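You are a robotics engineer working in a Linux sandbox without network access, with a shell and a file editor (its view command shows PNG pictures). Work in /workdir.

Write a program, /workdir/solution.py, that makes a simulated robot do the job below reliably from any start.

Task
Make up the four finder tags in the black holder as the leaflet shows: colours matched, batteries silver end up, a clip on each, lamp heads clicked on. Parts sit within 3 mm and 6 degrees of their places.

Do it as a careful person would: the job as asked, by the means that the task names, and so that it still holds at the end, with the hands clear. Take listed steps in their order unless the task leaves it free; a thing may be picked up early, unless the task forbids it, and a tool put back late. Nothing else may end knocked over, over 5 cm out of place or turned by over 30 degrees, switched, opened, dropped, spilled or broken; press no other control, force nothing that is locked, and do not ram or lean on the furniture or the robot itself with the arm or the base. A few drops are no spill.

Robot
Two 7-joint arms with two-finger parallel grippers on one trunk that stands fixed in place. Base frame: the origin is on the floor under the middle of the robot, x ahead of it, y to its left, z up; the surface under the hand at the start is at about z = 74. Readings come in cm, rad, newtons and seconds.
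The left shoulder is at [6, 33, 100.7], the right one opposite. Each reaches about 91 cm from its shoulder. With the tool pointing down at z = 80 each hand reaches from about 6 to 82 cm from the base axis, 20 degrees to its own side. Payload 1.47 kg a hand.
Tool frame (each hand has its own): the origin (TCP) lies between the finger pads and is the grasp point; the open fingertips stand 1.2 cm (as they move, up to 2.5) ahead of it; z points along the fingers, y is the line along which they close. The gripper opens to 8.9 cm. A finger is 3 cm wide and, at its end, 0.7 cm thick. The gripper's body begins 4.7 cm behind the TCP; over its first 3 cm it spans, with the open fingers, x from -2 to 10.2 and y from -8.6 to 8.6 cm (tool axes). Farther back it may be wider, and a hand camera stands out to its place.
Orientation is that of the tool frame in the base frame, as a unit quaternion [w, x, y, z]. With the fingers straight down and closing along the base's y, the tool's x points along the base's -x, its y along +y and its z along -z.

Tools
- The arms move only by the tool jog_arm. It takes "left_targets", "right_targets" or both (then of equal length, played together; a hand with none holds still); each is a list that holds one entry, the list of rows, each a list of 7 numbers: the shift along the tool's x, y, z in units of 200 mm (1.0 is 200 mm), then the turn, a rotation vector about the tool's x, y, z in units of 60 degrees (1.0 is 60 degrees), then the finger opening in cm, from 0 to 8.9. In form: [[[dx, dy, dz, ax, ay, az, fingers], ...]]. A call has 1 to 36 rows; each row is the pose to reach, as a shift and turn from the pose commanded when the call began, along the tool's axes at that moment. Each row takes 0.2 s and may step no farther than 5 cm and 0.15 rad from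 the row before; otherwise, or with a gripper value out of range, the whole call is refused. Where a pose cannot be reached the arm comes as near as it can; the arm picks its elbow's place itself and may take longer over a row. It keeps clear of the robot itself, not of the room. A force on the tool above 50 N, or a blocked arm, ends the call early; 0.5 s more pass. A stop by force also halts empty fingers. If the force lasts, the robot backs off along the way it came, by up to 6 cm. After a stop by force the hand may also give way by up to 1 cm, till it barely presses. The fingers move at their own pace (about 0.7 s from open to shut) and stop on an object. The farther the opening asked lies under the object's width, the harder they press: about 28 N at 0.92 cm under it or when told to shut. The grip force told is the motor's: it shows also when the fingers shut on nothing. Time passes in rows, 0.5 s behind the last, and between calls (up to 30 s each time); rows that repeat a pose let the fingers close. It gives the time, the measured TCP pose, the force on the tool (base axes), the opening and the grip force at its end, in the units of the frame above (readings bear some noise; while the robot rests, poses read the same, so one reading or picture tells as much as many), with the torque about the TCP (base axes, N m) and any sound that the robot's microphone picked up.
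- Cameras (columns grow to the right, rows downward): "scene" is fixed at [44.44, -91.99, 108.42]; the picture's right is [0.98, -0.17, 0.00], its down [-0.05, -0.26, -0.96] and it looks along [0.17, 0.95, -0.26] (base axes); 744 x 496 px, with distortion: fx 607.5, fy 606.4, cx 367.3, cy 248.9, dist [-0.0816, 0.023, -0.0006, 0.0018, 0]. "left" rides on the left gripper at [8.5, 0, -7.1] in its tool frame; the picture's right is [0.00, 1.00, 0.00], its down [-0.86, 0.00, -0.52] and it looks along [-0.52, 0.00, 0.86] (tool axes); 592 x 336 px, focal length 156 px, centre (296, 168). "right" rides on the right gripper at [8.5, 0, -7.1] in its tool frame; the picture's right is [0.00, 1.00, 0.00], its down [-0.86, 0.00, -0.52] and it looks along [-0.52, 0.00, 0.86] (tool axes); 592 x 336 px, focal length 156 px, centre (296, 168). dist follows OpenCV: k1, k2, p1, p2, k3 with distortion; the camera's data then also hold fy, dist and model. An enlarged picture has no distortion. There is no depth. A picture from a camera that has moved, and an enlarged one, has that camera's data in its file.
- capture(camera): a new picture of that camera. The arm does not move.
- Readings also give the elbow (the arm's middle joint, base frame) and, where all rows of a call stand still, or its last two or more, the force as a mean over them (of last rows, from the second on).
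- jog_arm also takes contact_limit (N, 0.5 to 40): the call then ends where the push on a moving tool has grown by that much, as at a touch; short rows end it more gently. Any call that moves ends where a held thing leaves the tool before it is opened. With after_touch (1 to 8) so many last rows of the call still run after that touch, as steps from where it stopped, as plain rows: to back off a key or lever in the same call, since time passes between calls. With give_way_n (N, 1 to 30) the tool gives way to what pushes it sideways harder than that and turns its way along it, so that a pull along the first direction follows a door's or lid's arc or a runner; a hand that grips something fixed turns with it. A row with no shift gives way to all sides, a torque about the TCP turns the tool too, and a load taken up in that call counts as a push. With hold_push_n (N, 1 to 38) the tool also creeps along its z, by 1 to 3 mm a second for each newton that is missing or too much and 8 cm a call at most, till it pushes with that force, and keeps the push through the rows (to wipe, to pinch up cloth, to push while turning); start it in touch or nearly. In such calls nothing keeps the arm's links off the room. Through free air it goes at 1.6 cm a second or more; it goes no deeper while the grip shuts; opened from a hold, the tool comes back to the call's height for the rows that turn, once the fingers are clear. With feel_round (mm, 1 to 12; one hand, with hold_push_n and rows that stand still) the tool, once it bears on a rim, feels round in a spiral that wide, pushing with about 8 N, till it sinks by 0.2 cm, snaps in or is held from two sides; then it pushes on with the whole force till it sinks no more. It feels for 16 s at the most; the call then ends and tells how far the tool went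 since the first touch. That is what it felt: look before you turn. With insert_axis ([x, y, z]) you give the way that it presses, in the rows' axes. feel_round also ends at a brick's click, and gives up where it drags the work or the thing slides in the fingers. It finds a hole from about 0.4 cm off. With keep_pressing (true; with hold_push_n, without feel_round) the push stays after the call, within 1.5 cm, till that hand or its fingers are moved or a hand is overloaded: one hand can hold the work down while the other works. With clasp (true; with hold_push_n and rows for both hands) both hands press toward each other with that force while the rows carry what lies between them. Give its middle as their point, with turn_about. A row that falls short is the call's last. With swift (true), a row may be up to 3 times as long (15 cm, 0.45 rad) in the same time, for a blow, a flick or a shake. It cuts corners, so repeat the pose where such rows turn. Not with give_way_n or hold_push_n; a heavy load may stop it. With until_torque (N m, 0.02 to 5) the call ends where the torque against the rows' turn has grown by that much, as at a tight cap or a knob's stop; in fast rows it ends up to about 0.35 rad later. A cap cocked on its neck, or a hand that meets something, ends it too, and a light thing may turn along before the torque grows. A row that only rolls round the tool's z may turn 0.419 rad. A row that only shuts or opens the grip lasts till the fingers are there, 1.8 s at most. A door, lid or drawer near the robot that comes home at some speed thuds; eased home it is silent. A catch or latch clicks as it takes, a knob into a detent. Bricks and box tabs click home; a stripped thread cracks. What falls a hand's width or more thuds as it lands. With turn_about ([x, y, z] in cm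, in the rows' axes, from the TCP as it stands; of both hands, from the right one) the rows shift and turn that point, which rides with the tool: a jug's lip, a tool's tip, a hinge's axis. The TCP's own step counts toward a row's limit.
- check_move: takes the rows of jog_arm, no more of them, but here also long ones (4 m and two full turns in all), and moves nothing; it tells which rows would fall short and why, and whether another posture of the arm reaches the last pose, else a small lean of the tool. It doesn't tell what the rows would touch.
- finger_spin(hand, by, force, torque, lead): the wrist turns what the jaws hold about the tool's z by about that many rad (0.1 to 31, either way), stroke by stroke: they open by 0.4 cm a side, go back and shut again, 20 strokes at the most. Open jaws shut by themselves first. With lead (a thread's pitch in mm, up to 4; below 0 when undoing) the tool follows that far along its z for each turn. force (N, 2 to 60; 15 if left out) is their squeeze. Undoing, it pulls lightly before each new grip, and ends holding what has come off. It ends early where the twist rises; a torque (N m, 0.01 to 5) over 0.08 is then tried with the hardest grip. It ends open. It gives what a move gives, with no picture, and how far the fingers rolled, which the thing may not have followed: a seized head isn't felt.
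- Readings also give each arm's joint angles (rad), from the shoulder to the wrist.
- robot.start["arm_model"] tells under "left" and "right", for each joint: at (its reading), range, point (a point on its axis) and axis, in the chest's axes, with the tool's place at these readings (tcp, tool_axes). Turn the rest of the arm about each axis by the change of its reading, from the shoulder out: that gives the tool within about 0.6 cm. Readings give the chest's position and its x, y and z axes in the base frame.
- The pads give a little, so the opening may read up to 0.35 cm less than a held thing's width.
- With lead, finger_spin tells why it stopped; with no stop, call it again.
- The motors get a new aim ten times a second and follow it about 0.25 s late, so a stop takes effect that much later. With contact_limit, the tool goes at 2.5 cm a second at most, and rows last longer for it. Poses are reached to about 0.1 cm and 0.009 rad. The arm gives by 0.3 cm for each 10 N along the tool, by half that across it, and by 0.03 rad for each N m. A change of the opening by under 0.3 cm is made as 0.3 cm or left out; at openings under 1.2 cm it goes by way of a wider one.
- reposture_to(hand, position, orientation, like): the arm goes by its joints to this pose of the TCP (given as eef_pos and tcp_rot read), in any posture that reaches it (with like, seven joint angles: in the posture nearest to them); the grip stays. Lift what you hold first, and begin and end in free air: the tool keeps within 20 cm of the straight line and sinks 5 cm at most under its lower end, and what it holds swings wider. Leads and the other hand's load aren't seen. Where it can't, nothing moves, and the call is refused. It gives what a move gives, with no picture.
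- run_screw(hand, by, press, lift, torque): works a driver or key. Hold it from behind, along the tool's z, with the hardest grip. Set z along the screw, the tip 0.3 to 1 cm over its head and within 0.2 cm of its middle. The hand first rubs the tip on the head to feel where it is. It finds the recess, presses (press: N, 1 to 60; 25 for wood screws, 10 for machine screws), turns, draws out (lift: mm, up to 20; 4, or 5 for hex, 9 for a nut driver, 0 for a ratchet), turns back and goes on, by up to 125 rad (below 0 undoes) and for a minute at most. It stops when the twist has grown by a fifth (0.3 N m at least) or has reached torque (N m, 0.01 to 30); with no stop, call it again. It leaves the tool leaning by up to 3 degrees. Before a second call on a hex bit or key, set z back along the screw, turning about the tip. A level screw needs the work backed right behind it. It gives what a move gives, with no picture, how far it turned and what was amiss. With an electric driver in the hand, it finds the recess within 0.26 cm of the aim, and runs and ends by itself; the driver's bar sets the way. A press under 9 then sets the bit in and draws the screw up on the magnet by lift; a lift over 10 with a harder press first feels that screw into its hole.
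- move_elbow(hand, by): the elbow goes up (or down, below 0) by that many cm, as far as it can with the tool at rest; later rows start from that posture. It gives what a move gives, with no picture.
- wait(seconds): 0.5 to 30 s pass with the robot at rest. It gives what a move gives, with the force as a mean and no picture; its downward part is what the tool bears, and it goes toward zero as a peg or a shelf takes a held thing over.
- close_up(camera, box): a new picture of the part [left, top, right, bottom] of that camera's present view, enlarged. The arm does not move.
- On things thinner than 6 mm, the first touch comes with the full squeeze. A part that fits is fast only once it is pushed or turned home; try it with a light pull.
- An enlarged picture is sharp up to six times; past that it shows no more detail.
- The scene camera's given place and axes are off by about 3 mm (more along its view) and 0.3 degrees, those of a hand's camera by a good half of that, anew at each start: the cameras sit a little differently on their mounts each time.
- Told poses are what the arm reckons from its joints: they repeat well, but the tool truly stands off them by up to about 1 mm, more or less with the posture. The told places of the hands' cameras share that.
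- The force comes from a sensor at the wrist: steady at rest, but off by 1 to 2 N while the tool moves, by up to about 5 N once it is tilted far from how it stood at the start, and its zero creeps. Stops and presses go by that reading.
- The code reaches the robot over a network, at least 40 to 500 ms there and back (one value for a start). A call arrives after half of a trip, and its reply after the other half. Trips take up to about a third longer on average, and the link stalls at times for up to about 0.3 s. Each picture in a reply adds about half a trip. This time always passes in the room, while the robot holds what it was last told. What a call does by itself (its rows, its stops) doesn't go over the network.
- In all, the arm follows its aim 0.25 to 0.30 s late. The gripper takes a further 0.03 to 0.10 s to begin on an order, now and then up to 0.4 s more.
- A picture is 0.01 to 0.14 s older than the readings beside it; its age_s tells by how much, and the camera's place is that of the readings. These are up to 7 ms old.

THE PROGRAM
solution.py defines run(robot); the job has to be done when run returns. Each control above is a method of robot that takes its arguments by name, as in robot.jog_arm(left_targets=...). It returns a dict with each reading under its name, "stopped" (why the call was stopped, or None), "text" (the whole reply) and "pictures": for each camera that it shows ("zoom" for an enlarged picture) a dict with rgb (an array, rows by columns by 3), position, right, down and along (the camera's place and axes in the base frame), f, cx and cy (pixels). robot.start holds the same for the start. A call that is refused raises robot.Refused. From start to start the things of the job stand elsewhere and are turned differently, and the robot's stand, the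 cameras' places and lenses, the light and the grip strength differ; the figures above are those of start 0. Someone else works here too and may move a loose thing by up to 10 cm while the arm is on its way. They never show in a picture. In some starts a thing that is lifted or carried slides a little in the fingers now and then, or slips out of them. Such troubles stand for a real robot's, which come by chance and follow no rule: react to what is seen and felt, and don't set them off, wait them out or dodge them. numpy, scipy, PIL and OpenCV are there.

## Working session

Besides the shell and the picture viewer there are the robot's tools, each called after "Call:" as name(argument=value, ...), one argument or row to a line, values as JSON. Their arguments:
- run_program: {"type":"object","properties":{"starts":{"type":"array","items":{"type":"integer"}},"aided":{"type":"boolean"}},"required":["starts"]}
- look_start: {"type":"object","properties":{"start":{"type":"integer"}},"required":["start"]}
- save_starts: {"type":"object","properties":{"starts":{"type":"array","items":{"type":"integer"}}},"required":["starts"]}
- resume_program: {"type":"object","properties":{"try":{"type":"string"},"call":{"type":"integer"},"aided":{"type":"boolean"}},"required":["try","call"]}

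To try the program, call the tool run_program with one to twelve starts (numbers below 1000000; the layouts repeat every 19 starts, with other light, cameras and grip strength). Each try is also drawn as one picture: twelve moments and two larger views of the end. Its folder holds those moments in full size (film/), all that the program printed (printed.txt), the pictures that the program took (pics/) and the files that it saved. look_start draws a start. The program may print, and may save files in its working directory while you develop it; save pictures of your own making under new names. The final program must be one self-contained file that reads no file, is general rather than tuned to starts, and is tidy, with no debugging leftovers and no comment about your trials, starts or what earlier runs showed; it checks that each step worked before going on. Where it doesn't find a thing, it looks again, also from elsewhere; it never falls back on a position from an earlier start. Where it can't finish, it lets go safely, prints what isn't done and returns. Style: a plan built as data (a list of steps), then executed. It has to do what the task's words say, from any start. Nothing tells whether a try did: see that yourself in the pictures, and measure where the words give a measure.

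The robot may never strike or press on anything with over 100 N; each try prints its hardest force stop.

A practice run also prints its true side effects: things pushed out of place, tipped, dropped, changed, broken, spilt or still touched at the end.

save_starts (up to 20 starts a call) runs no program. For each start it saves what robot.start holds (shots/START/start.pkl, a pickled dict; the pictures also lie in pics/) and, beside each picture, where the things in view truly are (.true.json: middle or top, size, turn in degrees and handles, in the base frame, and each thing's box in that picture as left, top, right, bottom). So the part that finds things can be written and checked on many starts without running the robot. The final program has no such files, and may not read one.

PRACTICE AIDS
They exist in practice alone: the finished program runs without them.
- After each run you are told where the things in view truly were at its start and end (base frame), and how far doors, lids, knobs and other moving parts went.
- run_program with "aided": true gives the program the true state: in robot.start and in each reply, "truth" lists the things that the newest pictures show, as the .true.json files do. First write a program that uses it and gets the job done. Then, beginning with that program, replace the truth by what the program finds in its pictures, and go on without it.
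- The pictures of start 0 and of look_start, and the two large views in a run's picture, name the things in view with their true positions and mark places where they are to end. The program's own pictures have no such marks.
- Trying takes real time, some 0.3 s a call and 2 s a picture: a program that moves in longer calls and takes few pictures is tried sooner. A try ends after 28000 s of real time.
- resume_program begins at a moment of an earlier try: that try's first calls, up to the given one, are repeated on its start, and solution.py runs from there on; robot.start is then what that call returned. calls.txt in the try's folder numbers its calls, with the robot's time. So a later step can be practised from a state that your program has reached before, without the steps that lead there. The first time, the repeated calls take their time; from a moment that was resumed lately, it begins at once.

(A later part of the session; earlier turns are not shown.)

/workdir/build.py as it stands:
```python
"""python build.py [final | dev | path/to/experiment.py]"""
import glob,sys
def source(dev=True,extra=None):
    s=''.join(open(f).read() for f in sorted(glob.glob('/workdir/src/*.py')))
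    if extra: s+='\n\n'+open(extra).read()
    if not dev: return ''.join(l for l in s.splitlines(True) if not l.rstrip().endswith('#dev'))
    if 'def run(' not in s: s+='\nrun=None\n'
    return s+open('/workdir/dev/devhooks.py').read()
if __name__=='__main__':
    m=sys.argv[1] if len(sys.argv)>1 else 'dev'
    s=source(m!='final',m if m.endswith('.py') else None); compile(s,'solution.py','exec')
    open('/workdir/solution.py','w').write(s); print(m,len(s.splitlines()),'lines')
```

View /workdir/tmp/show.png

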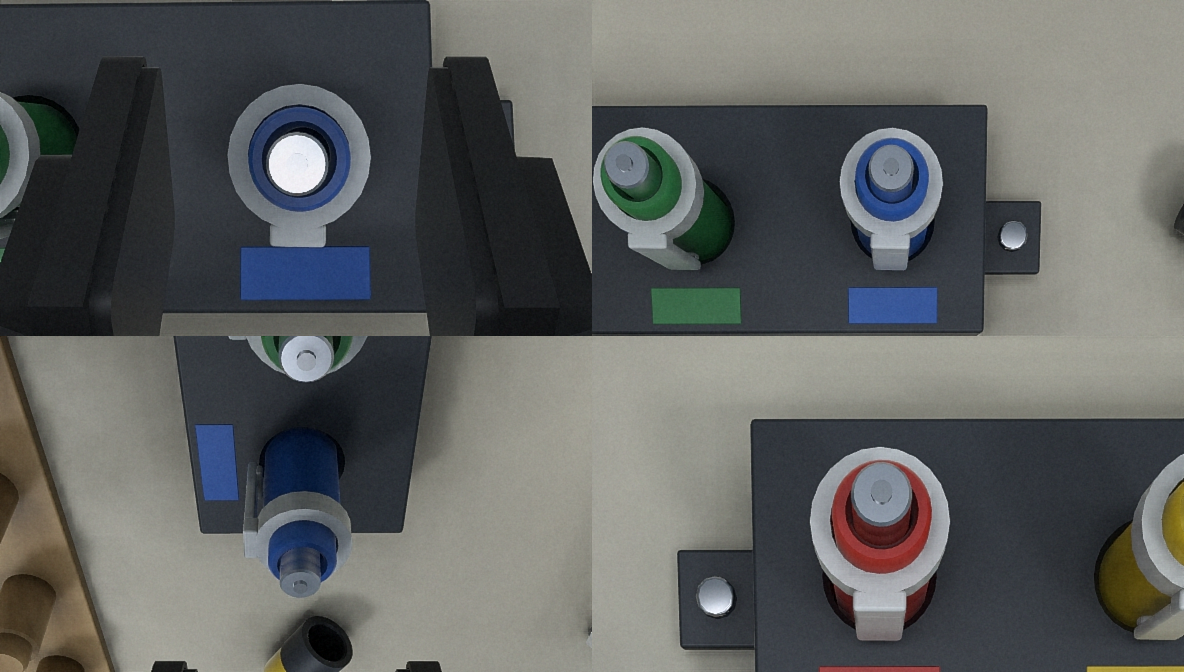

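Call:
run_program(
  starts=[112,113,114,115,116,117,118,119,120,121,122,123],
  aided=false,
)

```text
start 112: the program ran to its end; ended at 926 s after 567 calls; force stops 0; side effects: none; picture: runs/029_start112/film.png
truly, at the start (base frame, cm): tag barrel middle [47.5, -13.3, 77.2], turned -178.0 degrees; battery middle [46.1, 8.3, 76.7], turned -90.0 degrees; parcel clip middle [38.3, -36.8, 74.4], turned 94.0 degrees; tag barrel middle [55.5, 14.1, 77.2], turned -121.0 degrees; battery middle [46.1, 3.1, 76.7], turned -90.0 degrees; parcel clip middle [47.7, -39.1, 74.6], turned -162.0 degrees; tag barrel middle [37.1, -5.6, 77.2], turned -87.0 degrees; battery middle [46.1, -2.1, 76.7], turned -90.0 degrees; parcel clip middle [50.7, -9.3, 75.2], turned -34.0 degrees; tag barrel middle [48.1, -17.6, 77.2], turned 41.0 degrees; battery middle [46.1, -7.3, 76.7], turned -90.0 degrees; parcel clip middle [37.6, -14.4, 74.4], turned -31.0 degrees; lamp head middle [33.4, -31.8, 75.3], turned -43.0 degrees; lamp head middle [31.3, -40.6, 75.3], turned -44.0 degrees; lamp head middle [35.6, 4.7, 75.3], turned 124.0 degrees; lamp head middle [41.6, -25.6, 75.3], turned 51.0 degrees
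truly, at the end (base frame, cm): tag barrel middle [57.1, -4.6, 77.8], turned -178.0 degrees; parcel clip middle [56.9, -17.1, 78.7], turned -90.0 degrees; tag barrel middle [57.2, -10.9, 77.8], turned -120.0 degrees; battery middle [57.1, -17.0, 79.6], turned -75.0 degrees; parcel clip middle [57.0, -10.9, 78.7], turned -92.0 degrees; tag barrel middle [57.1, -17.1, 77.8], turned -87.0 degrees; battery middle [57.1, -4.6, 79.6], turned -77.0 degrees; parcel clip middle [57.0, -23.2, 78.7], turned -90.0 degrees; tag barrel middle [57.1, -23.3, 77.8], turned 39.0 degrees; battery middle [57.1, -10.9, 79.6], turned -102.0 degrees; parcel clip middle [57.0, -4.6, 78.7], turned -89.0 degrees; lamp head middle [57.1, -4.6, 82.5], turned 105.0 degrees; lamp head middle [57.2, -10.9, 82.6], turned 177.0 degrees; lamp head middle [57.1, -17.1, 82.5], turned -120.0 degrees; lamp head middle [57.2, -23.3, 82.6], turned -95.0 degrees; tag leaflet middle [78.8, -7.1, 87.3], turned -74.0 degrees
the red lamp head has been moved; trying again
All four tags are made up.

start 113: the program ran to its end; ended at 859 s after 507 calls; force stops 0; side effects: none; picture: runs/029_start113/film.png
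truly, at the start (base frame, cm): tag barrel middle [42.2, 0.0, 77.2], turned 102.0 degrees; battery middle [56.1, 8.3, 76.7], turned -90.0 degrees; parcel clip middle [45.5, -18.6, 74.4], turned -178.0 degrees; tag barrel middle [73.7, 11.3, 77.2], turned -77.0 degrees; battery middle [56.1, 3.1, 76.7], turned -90.0 degrees; parcel clip middle [51.0, 5.3, 75.2], turned -169.0 degrees; tag barrel middle [42.8, -25.1, 77.2], turned -8.0 degrees; battery middle [56.1, -2.1, 76.7], turned -90.0 degrees; parcel clip middle [62.6, -35.0, 74.4], turned -55.0 degrees; tag barrel middle [64.7, 3.3, 77.2], turned -165.0 degrees; battery middle [56.1, -7.3, 76.7], turned -90.0 degrees; parcel clip middle [58.5, -15.5, 74.4], turned 176.0 degrees; lamp head middle [45.6, -6.8, 75.3], turned 146.0 degrees; lamp head middle [52.1, -13.4, 75.3], turned 73.0 degrees; lamp head middle [48.3, -31.3, 75.3], turned -80.0 degrees; lamp head middle [44.4, -39.6, 75.3], turned 121.0 degrees
truly, at the end (base frame, cm): tag barrel middle [67.1, -4.6, 77.8], turned 102.0 degrees; parcel clip middle [66.9, -10.9, 78.7], turned -91.0 degrees; tag barrel middle [67.1, -10.9, 77.8], turned -78.0 degrees; battery middle [67.1, -17.1, 79.6], turned -85.0 degrees; parcel clip middle [67.0, -23.3, 78.7], turned -91.0 degrees; tag barrel middle [67.1, -17.1, 77.8], turned -8.0 degrees; battery middle [67.1, -4.7, 79.6], turned -100.0 degrees; parcel clip middle [66.9, -17.0, 78.7], turned -91.0 degrees; tag barrel middle [67.1, -23.3, 77.8], turned -166.0 degrees; battery middle [67.0, -10.9, 79.6], turned -95.0 degrees; parcel clip middle [67.0, -4.6, 78.7], turned -89.0 degrees; lamp head middle [67.1, -4.6, 82.5], turned 150.0 degrees; lamp head middle [67.1, -10.9, 82.6], turned -89.0 degrees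; lamp head middle [67.1, -17.1, 82.5], turned -90.0 degrees; lamp head middle [67.1, -23.3, 82.5], turned -92.0 degrees; tag leaflet middle [82.6, -21.2, 87.3], turned -97.0 degrees
All four tags are made up.

start 114: the program ran to its end; ended at 748 s after 497 calls; force stops 0; side effects: none; picture: runs/029_start114/film.png
truly, at the start (base frame, cm): tag barrel middle [53.3, 4.1, 77.2], turned -170.0 degrees; battery middle [61.1, 8.3, 76.7], turned -90.0 degrees; parcel clip middle [52.0, -15.2, 74.4], turned 47.0 degrees; tag barrel middle [57.3, -14.7, 77.2], turned 84.0 degrees; battery middle [61.1, 3.1, 76.7], turned -90.0 degrees; parcel clip middle [54.8, -38.1, 74.4], turned -170.0 degrees; tag barrel middle [52.2, -21.5, 77.2], turned 20.0 degrees; battery middle [61.1, -2.1, 76.7], turned -90.0 degrees; parcel clip middle [73.7, -34.4, 74.4], turned -156.0 degrees; tag barrel middle [68.9, 4.3, 77.2], turned -70.0 degrees; battery middle [61.1, -7.3, 76.7], turned -90.0 degrees; parcel clip middle [47.8, -20.2, 74.4], turned -129.0 degrees; lamp head middle [50.4, -7.2, 75.3], turned 26.0 degrees; lamp head middle [63.7, -16.3, 75.3], turned -120.0 degrees; lamp head middle [52.8, -27.7, 75.3], turned 33.0 degrees; lamp head middle [64.5, -10.3, 75.3], turned -158.0 degrees
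truly, at the end (base frame, cm): tag barrel middle [72.1, -4.6, 77.8], turned -140.0 degrees; battery middle [72.1, -23.3, 79.6], turned -104.0 degrees; parcel clip middle [72.0, -4.7, 78.7], turned -91.0 degrees; tag barrel middle [72.1, -10.8, 77.8], turned 83.0 degrees; battery middle [72.1, -17.1, 79.6], turned -99.0 degrees; parcel clip middle [72.0, -23.2, 78.7], turned -89.0 degrees; tag barrel middle [72.1, -17.1, 77.8], turned 20.0 degrees; battery middle [72.1, -4.6, 79.6], turned -77.0 degrees; parcel clip middle [72.0, -10.8, 78.7], turned -89.0 degrees; tag barrel middle [72.1, -23.3, 77.8], turned -71.0 degrees; battery middle [72.1, -10.9, 79.6], turned -105.0 degrees; parcel clip middle [72.0, -17.1, 78.7], turned -90.0 degrees; lamp head middle [72.1, -4.6, 82.5], turned 136.0 degrees; lamp head middle [72.1, -10.8, 82.5], turned 164.0 degrees; lamp head middle [72.1, -17.1, 82.6], turned -90.0 degrees; lamp head middle [72.1, -23.3, 82.5], turned -122.0 degrees
All four tags are made up.

start 115: the program ran to its end; ended at 1009 s after 596 calls; force stops 0; side effects: none; picture: runs/029_start115/film.png
truly, at the start (base frame, cm): tag barrel middle [67.2, -1.9, 77.2], turned -130.0 degrees; battery middle [61.1, 18.3, 76.7], turned -90.0 degrees; parcel clip middle [66.5, 2.7, 75.2], turned 27.0 degrees; tag barrel middle [64.4, 8.0, 77.2], turned -5.0 degrees; battery middle [61.1, 13.1, 76.7], turned -90.0 degrees; parcel clip middle [46.6, 0.8, 74.4], turned 28.0 degrees; tag barrel middle [63.6, 27.7, 77.2], turned 98.0 degrees; battery middle [61.1, 7.9, 76.7], turned -90.0 degrees; parcel clip middle [52.3, -24.0, 74.4], turned -144.0 degrees; tag barrel middle [48.8, -13.7, 77.2], turned 130.0 degrees; battery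 middle [61.1, 2.7, 76.7], turned -90.0 degrees; parcel clip middle [63.5, -14.4, 75.7], turned 43.0 degrees; lamp head middle [54.4, 2.3, 75.3], turned -28.0 degrees; lamp head middle [71.0, -22.6, 75.3], turned -40.0 degrees; lamp head middle [52.0, -6.4, 75.3], turned 119.0 degrees; lamp head middle [63.3, -6.9, 75.3], turned -139.0 degrees
truly, at the end (base frame, cm): tag barrel middle [72.1, 5.3, 77.8], turned -131.0 degrees; battery middle [72.1, -13.3, 79.6], turned -78.0 degrees; parcel clip middle [72.0, -7.1, 78.7], turned -88.0 degrees; tag barrel middle [72.1, -0.9, 77.8], turned -4.0 degrees; parcel clip middle [72.0, 5.3, 78.7], turned -89.0 degrees; tag barrel middle [72.1, -7.1, 77.8], turned 115.0 degrees; parcel clip middle [72.0, -0.9, 78.7], turned -90.0 degrees; tag barrel middle [72.1, -13.3, 77.8], turned 130.0 degrees; parcel clip middle [72.0, -13.3, 78.7], turned -91.0 degrees; lamp head middle [72.1, 5.3, 82.5], turned -151.0 degrees; lamp head middle [72.1, -0.9, 82.5], turned 166.0 degrees; lamp head middle [72.1, -7.1, 82.5], turned -90.0 degrees; lamp head middle [72.1, -13.3, 82.5], turned -180.0 degrees; white plug middle [48.6, 43.0, 74.5], turned 180.0 degrees; yellow plug middle [56.8, 47.6, 74.6], turned 180.0 degrees; green plug middle [52.7, 33.6, 74.5], turned 180.0 degrees
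All four tags are made up.

start 116: the program ran to its end; ended at 776 s after 514 calls; force stops 0; side effects: none; picture: runs/029_start116/film.png
truly, at the start (base frame, cm): tag barrel middle [53.7, 1.5, 77.2], turned 35.0 degrees; battery middle [51.1, 23.3, 76.7], turned -90.0 degrees; parcel clip middle [42.9, 21.4, 74.4], turned 20.0 degrees; tag barrel middle [48.2, 31.8, 77.2], turned -41.0 degrees; battery middle [51.1, 18.1, 76.7], turned -90.0 degrees; parcel clip middle [62.4, 17.9, 74.4], turned -31.0 degrees; tag barrel middle [67.0, -21.6, 77.2], turned -87.0 degrees; battery middle [51.1, 12.9, 76.7], turned -90.0 degrees; parcel clip middle [36.1, -20.1, 74.4], turned 100.0 degrees; tag barrel middle [57.8, 23.0, 77.2], turned 132.0 degrees; battery middle [51.1, 7.7, 76.7], turned -90.0 degrees; parcel clip middle [56.8, -26.3, 74.4], turned -132.0 degrees; lamp head middle [42.5, -24.0, 75.3], turned 60.0 degrees; lamp head middle [54.7, 6.5, 75.2], turned -31.0 degrees; lamp head middle [44.9, 2.4, 75.3], turned 114.0 degrees; lamp head middle [37.3, -11.7, 75.3], turned 108.0 degrees
truly, at the end (base frame, cm): tag barrel middle [62.1, 10.3, 77.8], turned 36.0 degrees; parcel clip middle [62.0, 4.1, 78.7], turned -91.0 degrees; tag barrel middle [62.1, 4.1, 77.8], turned -41.0 degrees; battery middle [62.1, -2.0, 79.6], turned -77.0 degrees; parcel clip middle [62.0, 10.3, 78.7], turned -89.0 degrees; tag barrel middle [62.1, -2.1, 77.8], turned -87.0 degrees; parcel clip middle [62.0, -8.4, 78.7], turned -89.0 degrees; tag barrel middle [62.1, -8.3, 77.8], turned 147.0 degrees; battery middle [62.1, 4.1, 79.6], turned -80.0 degrees; parcel clip middle [61.9, -2.0, 78.7], turned -89.0 degrees; lamp head middle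 [62.1, 10.3, 82.5], turned -120.0 degrees; lamp head middle [62.1, 4.1, 82.5], turned 156.0 degrees; lamp head middle [62.1, -2.1, 82.6], turned -151.0 degrees; lamp head middle [62.1, -8.3, 82.5], turned -75.0 degrees; white plug middle [38.6, 48.0, 74.5], turned -180.0 degrees; yellow plug middle [46.8, 52.7, 74.6], turned -180.0 degrees
All four tags are made up.

start 117: the program ran to its end; ended at 845 s after 553 calls; force stops 0; side effects: none; picture: runs/029_start117/film.png
truly, at the start (base frame, cm): tag barrel middle [35.2, 11.3, 77.2], turned 30.0 degrees; battery middle [46.1, 8.3, 76.7], turned -90.0 degrees; parcel clip middle [63.1, -36.9, 74.4], turned -89.0 degrees; tag barrel middle [48.0, -15.4, 77.2], turned 164.0 degrees; battery middle [46.1, 3.1, 76.7], turned -90.0 degrees; parcel clip middle [49.0, -35.7, 74.6], turned -49.0 degrees; tag barrel middle [44.8, -10.6, 77.2], turned 37.0 degrees; battery middle [46.1, -2.1, 76.7], turned -90.0 degrees; parcel clip middle [33.5, -13.1, 74.4], turned -2.0 degrees; tag barrel middle [35.2, -4.8, 77.2], turned -169.0 degrees; battery middle [46.1, -7.3, 76.7], turned -90.0 degrees; parcel clip middle [62.0, -29.5, 74.4], turned 63.0 degrees; lamp head middle [34.5, -30.9, 75.3], turned 0.0 degrees; lamp head middle [35.3, -39.3, 75.3], turned 127.0 degrees; lamp head middle [37.9, -20.7, 75.3], turned 114.0 degrees; lamp head middle [43.4, -40.2, 75.3], turned 81.0 degrees
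truly, at the end (base frame, cm): tag barrel middle [57.2, -4.7, 77.8], turned 30.0 degrees; parcel clip middle [57.0, -10.9, 78.7], turned -88.0 degrees; tag barrel middle [57.1, -10.9, 77.8], turned 164.0 degrees; parcel clip middle [57.0, -23.3, 78.7], turned -91.0 degrees; tag barrel middle [57.1, -17.0, 77.8], turned 52.0 degrees; parcel clip middle [57.0, -4.7, 78.7], turned -89.0 degrees; tag barrel middle [57.1, -23.3, 77.8], turned 161.0 degrees; parcel clip middle [57.0, -17.0, 78.7], turned -90.0 degrees; lamp head middle [57.2, -4.7, 82.5], turned 119.0 degrees; lamp head middle [57.1, -10.9, 82.5], turned -165.0 degrees; lamp head middle [57.1, -17.0, 82.5], turned -75.0 degrees; lamp head middle [57.1, -23.3, 82.5], turned -115.0 degrees; tag leaflet middle [79.9, -13.1, 87.3], turned -84.0 degrees; white plug middle [33.6, 33.0, 74.5], turned -180.0 degrees; yellow plug middle [41.8, 37.7, 74.6], turned -180.0 degrees; red plug middle [50.0, 36.8, 74.6], turned -180.0 degrees
All four tags are made up.

start 118: the program ran to its end; ended at 942 s after 517 calls; force stops 0; side effects: none; picture: runs/029_start118/film.png
truly, at the start (base frame, cm): tag barrel middle [65.6, 17.2, 77.2], turned 119.0 degrees; battery middle [51.1, 18.3, 76.7], turned -90.0 degrees; parcel clip middle [56.8, 12.4, 74.4], turned 82.0 degrees; tag barrel middle [44.9, -6.7, 77.2], turned 152.0 degrees; battery middle [51.1, 13.1, 76.7], turned -90.0 degrees; parcel clip middle [69.0, -19.3, 74.4], turned -43.0 degrees; tag barrel middle [47.5, -13.3, 77.2], turned -163.0 degrees; battery middle [51.1, 7.9, 76.7], turned -90.0 degrees; parcel clip middle [50.4, -3.5, 74.4], turned 21.0 degrees; tag barrel middle [43.9, 1.2, 77.2], turned -12.0 degrees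; battery middle [51.1, 2.7, 76.7], turned -90.0 degrees; parcel clip middle [65.3, -26.7, 74.4], turned -89.0 degrees; lamp head middle [38.8, -13.0, 75.3], turned -89.0 degrees; lamp head middle [40.6, -26.0, 75.3], turned 161.0 degrees; lamp head middle [47.1, -26.4, 75.3], turned -112.0 degrees; lamp head middle [46.4, -19.4, 75.3], turned -133.0 degrees
truly, at the end (base frame, cm): tag barrel middle [62.1, 5.4, 77.8], turned 119.0 degrees; battery middle [62.2, -13.2, 79.6], turned -104.0 degrees; parcel clip middle [62.0, 5.4, 78.7], turned -88.0 degrees; tag barrel middle [62.2, -0.9, 77.8], turned 159.0 degrees; battery middle [62.1, -7.1, 79.6], turned -72.0 degrees; parcel clip middle [62.0, -7.1, 78.7], turned -89.0 degrees; tag barrel middle [62.1, -7.1, 77.8], turned -158.0 degrees; battery middle [62.2, -0.9, 79.6], turned -73.0 degrees; parcel clip middle [62.0, -0.9, 78.7], turned -91.0 degrees; tag barrel middle [62.2, -13.3, 77.8], turned -13.0 degrees; parcel clip middle [62.0, -13.3, 78.7], turned -89.0 degrees; lamp head middle [62.1, 5.4, 82.5], turned 150.0 degrees; lamp head middle [62.2, -0.9, 82.6], turned -151.0 degrees; lamp head middle [62.1, -7.1, 82.5], turned -64.0 degrees; lamp head middle [62.2, -13.3, 82.5], turned -59.0 degrees; white plug middle [38.6, 43.0, 74.5], turned -180.0 degrees
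the clip has been moved; trying again
All four tags are made up.

start 119: the program ran to its end; ended at 901 s after 524 calls; force stops 0; side effects: none; picture: runs/029_start119/film.png
truly, at the start (base frame, cm): tag barrel middle [40.4, 12.1, 77.2], turned 89.0 degrees; battery middle [46.1, 23.3, 76.7], turned -90.0 degrees; parcel clip middle [43.3, 1.4, 74.4], turned 109.0 degrees; tag barrel middle [35.0, 23.1, 77.2], turned -152.0 degrees; battery middle [46.1, 18.1, 76.7], turned -90.0 degrees; parcel clip middle [36.0, 16.2, 74.4], turned -70.0 degrees; tag barrel middle [38.4, -4.9, 77.2], turned -129.0 degrees; battery middle [46.1, 12.9, 76.7], turned -90.0 degrees; parcel clip middle [59.7, -18.0, 74.4], turned -168.0 degrees; tag barrel middle [32.0, -4.4, 77.2], turned 1.0 degrees; battery middle [46.1, 7.7, 76.7], turned -90.0 degrees; parcel clip middle [32.0, -22.2, 74.4], turned -167.0 degrees; lamp head middle [55.1, -23.8, 75.3], turned -102.0 degrees; lamp head middle [40.0, -25.4, 75.3], turned 125.0 degrees; lamp head middle [34.3, -14.0, 75.3], turned -16.0 degrees; lamp head middle [39.2, -20.0, 75.3], turned -130.0 degrees
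truly, at the end (base frame, cm): tag barrel middle [57.1, 10.4, 77.8], turned 89.0 degrees; parcel clip middle [57.0, 10.3, 78.7], turned -91.0 degrees; tag barrel middle [57.1, 4.1, 77.8], turned -152.0 degrees; parcel clip middle [57.0, -2.0, 78.7], turned -90.0 degrees; tag barrel middle [57.2, -2.1, 77.8], turned -129.0 degrees; parcel clip middle [57.0, 4.1, 78.7], turned -89.0 degrees; tag barrel middle [57.1, -8.3, 77.8], turned 2.0 degrees; parcel clip middle [57.0, -8.3, 78.7], turned -91.0 degrees; lamp head middle [57.1, 10.3, 82.6], turned 161.0 degrees; lamp head middle [57.1, 4.1, 82.5], turned 149.0 degrees; lamp head middle [57.2, -2.0, 82.6], turned -90.0 degrees; lamp head middle [57.1, -8.3, 82.5], turned -115.0 degrees; white plug middle [33.6, 48.0, 74.5], turned -180.0 degrees; yellow plug middle [41.8, 52.7, 74.6], turned -180.0 degrees; green plug middle [37.7, 38.6, 74.5], turned -180.0 degrees; red plug middle [50.0, 51.8, 74.6], turned -180.0 degrees
the blue lamp head has been moved; trying again
All four tags are made up.

start 120: the program ran to its end; ended at 776 s after 508 calls; force stops 0; side effects: none; picture: runs/029_start120/film.png
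truly, at the start (base frame, cm): tag barrel middle [31.9, 27.8, 77.2], turned 158.0 degrees; battery middle [46.1, 18.3, 76.7], turned -90.0 degrees; parcel clip middle [42.5, -4.5, 74.4], turned 100.0 degrees; tag barrel middle [51.1, 3.6, 77.2], turned 143.0 degrees; battery middle [46.1, 13.1, 76.7], turned -90.0 degrees; parcel clip middle [31.6, -11.9, 74.4], turned 15.0 degrees; tag barrel middle [51.1, 13.9, 77.2], turned -82.0 degrees; battery middle [46.1, 7.9, 76.7], turned -90.0 degrees; parcel clip middle [32.5, -20.8, 74.4], turned 118.0 degrees; tag barrel middle [32.9, 14.8, 77.2], turned -175.0 degrees; battery middle [46.1, 2.7, 76.7], turned -90.0 degrees; parcel clip middle [35.1, 5.4, 74.4], turned 58.0 degrees; lamp head middle [52.1, -5.2, 75.3], turned -96.0 degrees; lamp head middle [37.6, -7.6, 75.3], turned -106.0 degrees; lamp head middle [50.2, -18.5, 75.3], turned 65.0 degrees; lamp head middle [39.9, -18.0, 75.3], turned 87.0 degrees
truly, at the end (base frame, cm): tag barrel middle [57.1, 5.3, 77.8], turned 158.0 degrees; parcel clip middle [56.9, 5.3, 78.7], turned -90.0 degrees; tag barrel middle [57.1, -0.8, 77.8], turned 142.0 degrees; parcel clip middle [57.0, -7.1, 78.7], turned -90.0 degrees; tag barrel middle [57.1, -7.1, 77.8], turned -81.0 degrees; parcel clip middle [57.0, -13.3, 78.7], turned -89.0 degrees; tag barrel middle [57.2, -13.3, 77.8], turned -176.0 degrees; parcel clip middle [57.0, -0.8, 78.7], turned -90.0 degrees; lamp head middle [57.1, 5.3, 82.6], turned 87.0 degrees; lamp head middle [57.1, -0.8, 82.6], turned -150.0 degrees; lamp head middle [57.1, -7.1, 82.5], turned -165.0 degrees; lamp head middle [57.2, -13.3, 82.6], turned -149.0 degrees; steel roller middle [50.7, -50.0, 76.4], turned 0.0 degrees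; tag leaflet middle [74.7, -6.2, 87.3], turned -83.0 degrees; brake roller middle [56.5, -50.0, 76.4], turned 0.0 degrees; green plug middle [37.7, 33.6, 74.5], turned -180.0 degrees
All four tags are made up.

start 121: the program ran to its end; ended at 945 s after 561 calls; force stops 0; side effects: none; picture: runs/029_start121/film.png
truly, at the start (base frame, cm): tag barrel middle [55.4, 16.6, 77.2], turned 89.0 degrees; battery middle [61.1, 28.3, 76.7], turned -90.0 degrees; parcel clip middle [79.8, -14.4, 74.4], turned -91.0 degrees; tag barrel middle [52.3, 22.6, 77.2], turned 73.0 degrees; battery middle [61.1, 23.1, 76.7], turned -90.0 degrees; parcel clip middle [54.5, -11.5, 74.4], turned -43.0 degrees; tag barrel middle [47.3, -11.9, 77.2], turned -54.0 degrees; battery middle [61.1, 17.9, 76.7], turned -90.0 degrees; parcel clip middle [47.8, 13.4, 74.4], turned 145.0 degrees; tag barrel middle [54.1, -6.1, 77.2], turned 119.0 degrees; battery middle [61.1, 12.7, 76.7], turned -90.0 degrees; parcel clip middle [66.9, -2.3, 74.4], turned -14.0 degrees; lamp head middle [47.7, -21.2, 75.3], turned -166.0 degrees; lamp head middle [77.0, -19.6, 75.3], turned 10.0 degrees; lamp head middle [66.4, 4.5, 75.3], turned -82.0 degrees; lamp head middle [55.7, 1.3, 75.3], turned -116.0 degrees
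truly, at the end (base frame, cm): parcel clip middle [72.0, -3.3, 78.7], turned -90.0 degrees; tag barrel middle [72.1, 9.1, 77.8], turned 66.0 degrees; parcel clip middle [72.0, 2.8, 78.7], turned -91.0 degrees; tag barrel middle [72.1, 2.9, 77.8], turned -54.0 degrees; tag barrel middle [72.2, -3.3, 77.8], turned 119.0 degrees; lamp head middle [72.1, 2.9, 82.5], turned -153.0 degrees; lamp head middle [72.2, -3.3, 82.5], turned 90.0 degrees; tag leaflet middle [88.8, 13.1, 87.3], turned -93.0 degrees
All four tags are made up.

start 122: the program ran to its end; ended at 881 s after 544 calls; force stops 0; side effects: none; picture: runs/029_start122/film.png
truly, at the start (base frame, cm): tag barrel middle [65.5, 23.0, 77.2], turned -23.0 degrees; battery middle [51.1, 18.3, 76.7], turned -90.0 degrees; parcel clip middle [61.1, 16.3, 74.4], turned 153.0 degrees; tag barrel middle [48.8, -5.4, 77.2], turned 175.0 degrees; battery middle [51.1, 13.1, 76.7], turned -90.0 degrees; parcel clip middle [41.7, -20.8, 74.4], turned 136.0 degrees; tag barrel middle [56.2, 8.7, 77.2], turned -77.0 degrees; battery middle [51.1, 7.9, 76.7], turned -90.0 degrees; parcel clip middle [41.6, 2.7, 74.4], turned 177.0 degrees; tag barrel middle [40.7, 12.0, 77.2], turned -153.0 degrees; battery middle [51.1, 2.7, 76.7], turned -90.0 degrees; parcel clip middle [51.8, -32.2, 74.4], turned -40.0 degrees; lamp head middle [57.5, -16.0, 75.3], turned 49.0 degrees; lamp head middle [58.3, -32.6, 75.3], turned 98.0 degrees; lamp head middle [42.9, -30.6, 75.3], turned 129.0 degrees; lamp head middle [64.2, -29.6, 75.3], turned -53.0 degrees
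truly, at the end (base frame, cm): tag barrel middle [62.1, 5.3, 77.8], turned -23.0 degrees; battery middle [62.1, -13.2, 79.6], turned -83.0 degrees; parcel clip middle [62.0, 5.3, 78.7], turned -91.0 degrees; tag barrel middle [62.1, -0.8, 77.8], turned 175.0 degrees; parcel clip middle [62.0, -7.1, 78.7], turned -88.0 degrees; tag barrel middle [62.1, -7.1, 77.8], turned -76.0 degrees; parcel clip middle [62.0, -0.8, 78.7], turned -89.0 degrees; tag barrel middle [62.1, -13.3, 77.8], turned 171.0 degrees; parcel clip middle [62.0, -13.3, 78.7], turned -89.0 degrees; lamp head middle [62.1, 5.3, 82.5], turned 112.0 degrees; lamp head middle [62.1, -0.8, 82.5], turned 150.0 degrees; lamp head middle [62.1, -7.1, 82.5], turned -75.0 degrees; lamp head middle [62.1, -13.3, 82.5], turned 50.0 degrees; white plug middle [38.6, 43.0, 74.5], turned -180.0 degrees; yellow plug middle [46.8, 47.7, 74.6], turned -180.0 degrees; green plug middle [42.7, 33.6, 74.5], turned -180.0 degrees
the blue lamp head has been moved; trying again
All four tags are made up.

start 123: the program ran to its end; ended at 981 s after 555 calls; force stops 0; side effects: none; picture: runs/029_start123/film.png
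truly, at the start (base frame, cm): tag barrel middle [49.7, 4.5, 77.2], turned 86.0 degrees; battery middle [51.1, 23.3, 76.7], turned -90.0 degrees; parcel clip middle [56.2, 13.4, 74.4], turned 102.0 degrees; tag barrel middle [67.8, 18.0, 77.2], turned -160.0 degrees; battery middle [51.1, 18.1, 76.7], turned -90.0 degrees; parcel clip middle [57.8, -11.1, 74.4], turned 24.0 degrees; tag barrel middle [43.9, -9.8, 77.2], turned -88.0 degrees; battery middle [51.1, 12.9, 76.7], turned -90.0 degrees; parcel clip middle [39.6, -1.9, 74.4], turned -46.0 degrees; tag barrel middle [54.8, 32.3, 77.2], turned -29.0 degrees; battery middle [51.1, 7.7, 76.7], turned -90.0 degrees; parcel clip middle [59.0, 8.1, 75.8], turned -42.0 degrees; lamp head middle [42.6, -16.4, 75.3], turned -163.0 degrees; lamp head middle [62.2, -20.2, 75.3], turned -121.0 degrees; lamp head middle [42.9, 11.2, 75.3], turned -158.0 degrees; lamp head middle [55.1, 0.4, 75.3], turned -100.0 degrees
truly, at the end (base frame, cm): tag barrel middle [62.1, 10.3, 77.8], turned -153.0 degrees; parcel clip middle [62.0, -2.1, 78.7], turned -89.0 degrees; tag barrel middle [62.1, 4.1, 77.8], turned -160.0 degrees; parcel clip middle [61.9, 10.3, 78.7], turned -89.0 degrees; tag barrel middle [62.1, -2.1, 77.8], turned -87.0 degrees; parcel clip middle [62.0, -8.3, 78.7], turned -90.0 degrees; tag barrel middle [62.1, -8.3, 77.8], turned -29.0 degrees; parcel clip middle [62.0, 4.1, 78.7], turned -91.0 degrees; lamp head middle [62.1, 10.3, 82.6], turned 76.0 degrees; lamp head middle [62.1, 4.1, 82.5], turned 165.0 degrees; lamp head middle [62.1, -2.1, 82.5], turned -150.0 degrees; lamp head middle [62.1, -8.3, 82.5], turned 19.0 degrees; steel roller middle [55.7, -45.0, 76.4], turned 0.0 degrees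; green plug middle [42.7, 38.6, 74.5], turned 180.0 degrees
the blue lamp head has been moved; trying again
All four tags are made up.
```

```bash
cd /workdir && python dev/checks.py tmp/show.png 029_start112:57.1:-4.7 029_start113:67.1:-4.7 029_start114:72.1:-4.7 029_start115:72.1:5.3 029_start116:62.1:10.3 029_start117:57.1:-4.7
python dev/checks.py tmp/show2.png 029_start118:62.1:5.3 029_start119:57.1:10.3 029_start120:57.1:5.3 029_start121:72.1:15.3 029_start122:62.1:5.3 029_start123:62.1:10.3
```

```text
(no output)
```

View /workdir/tmp/show.png

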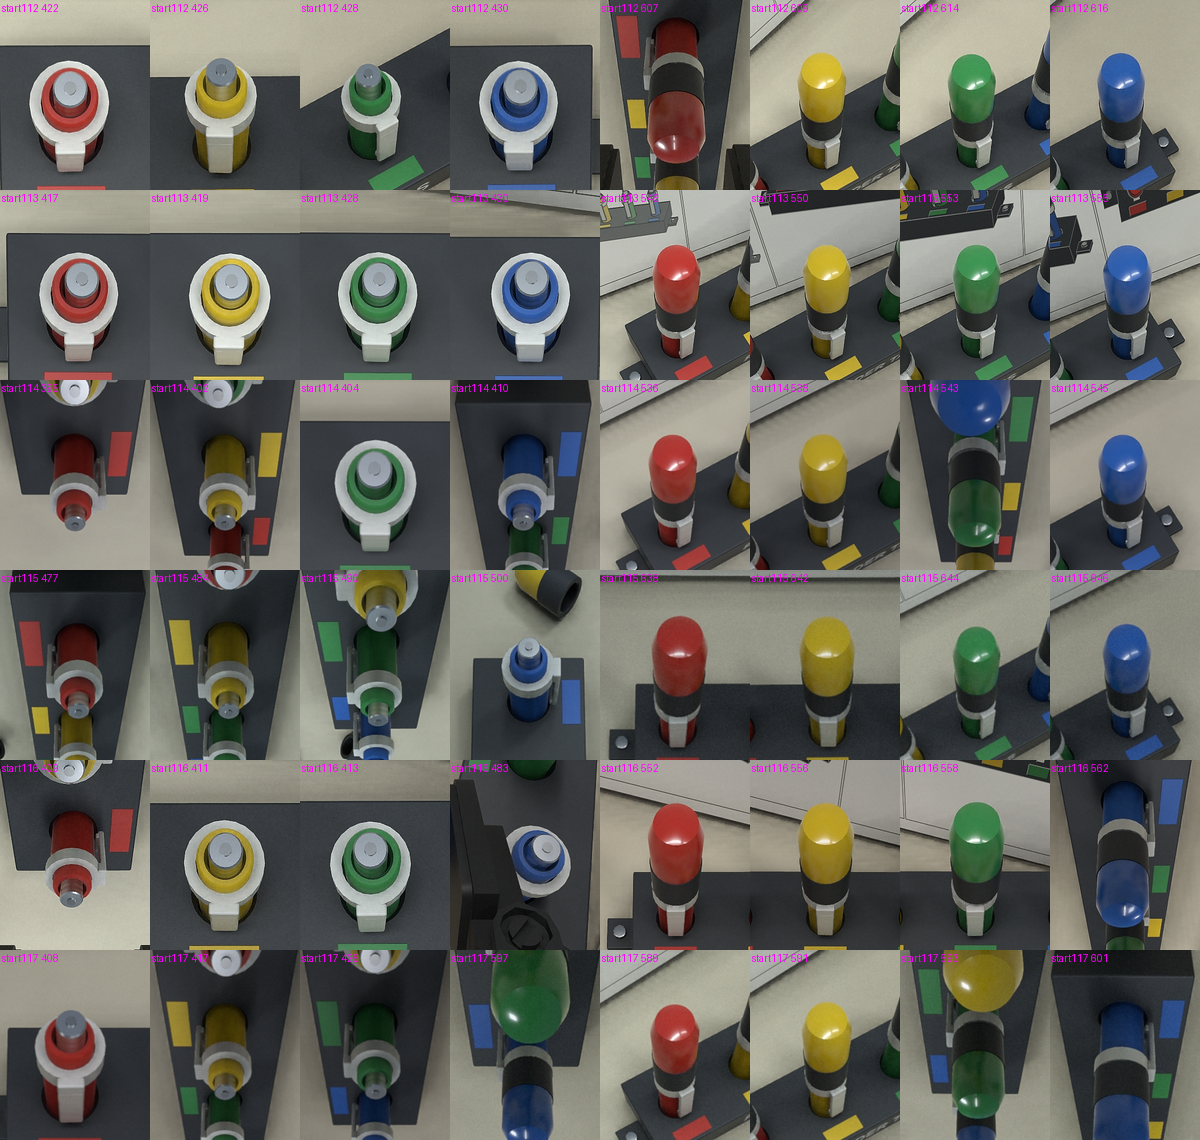

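View /workdir/tmp/show2.png

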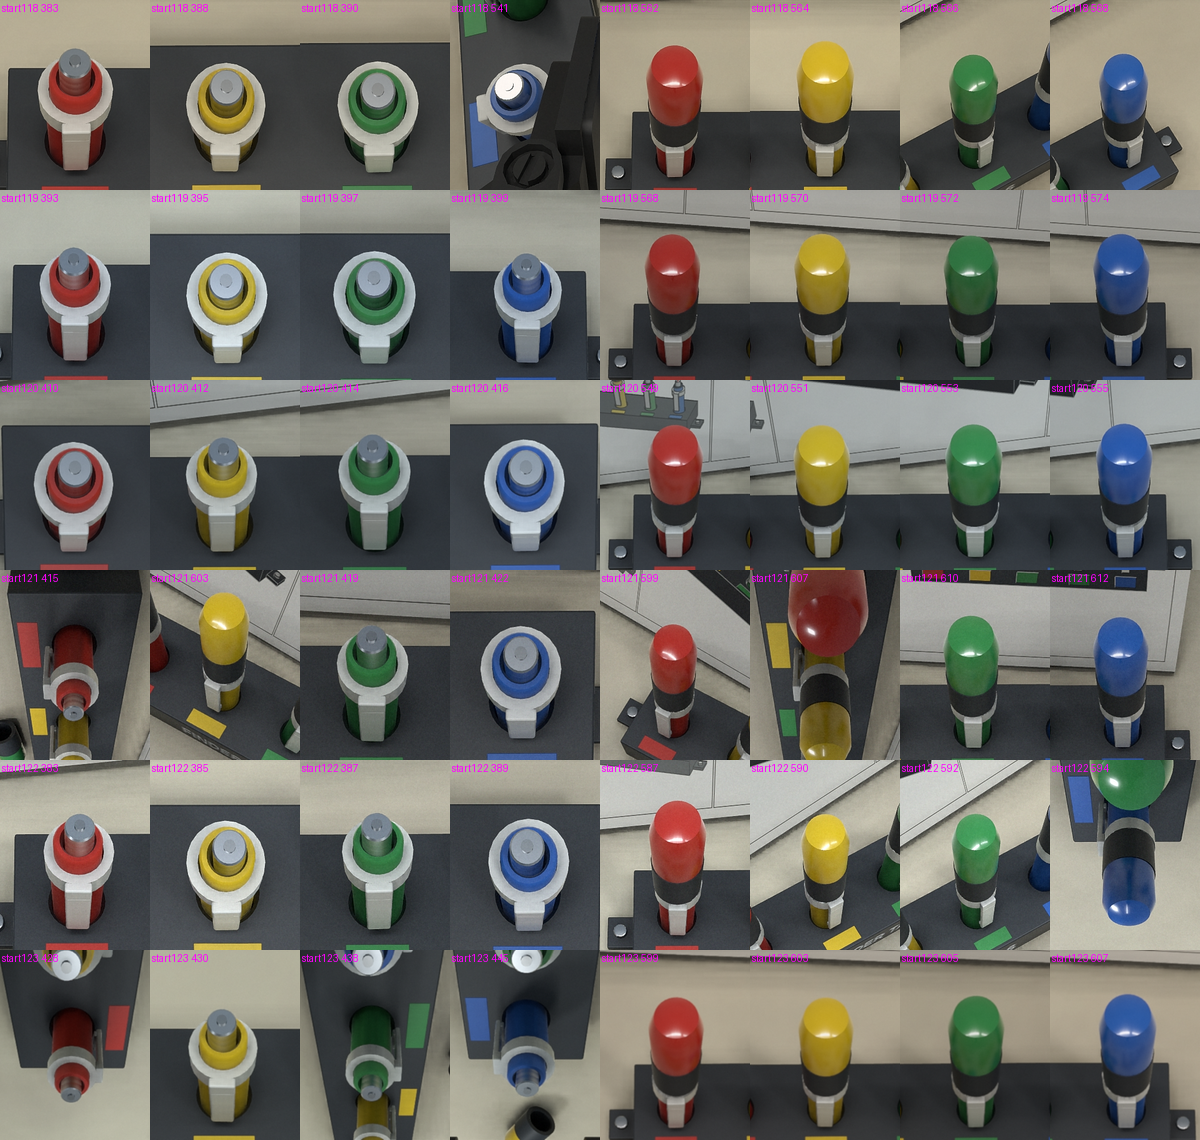

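View /workdir/runs/029_start121/film.png

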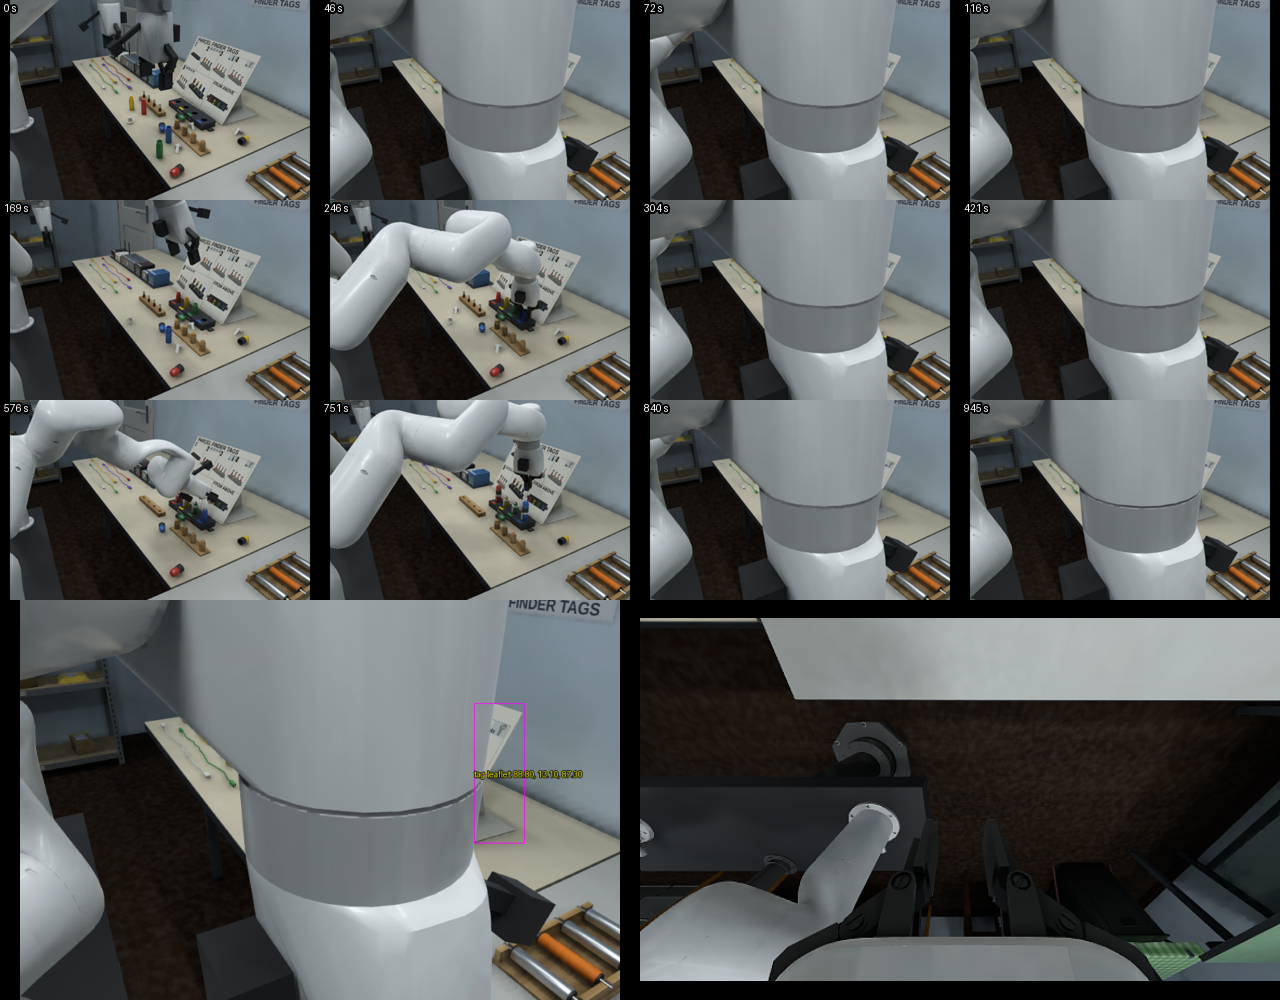

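```bash
cd /workdir
python - <<'E'
from PIL import Image
import glob
def pick(run,lo,hi): return [f for f in sorted(glob.glob(f'/workdir/runs/{run}/pics/*_zoom.png')) if lo<=int(f.split('/')[-1][:3])<=hi]
fs=pick('029_start117',421,434)[-3:]+pick('029_start121',415,419)[-3:]
print([f[-30:] for f in fs])
s=Image.new('RGB',(3*355,2*202))
for i,f in enumerate(fs): s.paste(Image.open(f).convert('RGB').resize((355,202)),((i%3)*355,(i//3)*202))
s.save('/workdir/tmp/show.png')
E
```

```text
['029_start117/pics/429_zoom.png', '029_start117/pics/432_zoom.png', '029_start117/pics/434_zoom.png', '029_start121/pics/415_zoom.png', '029_start121/pics/417_zoom.png', '029_start121/pics/419_zoom.png']
```

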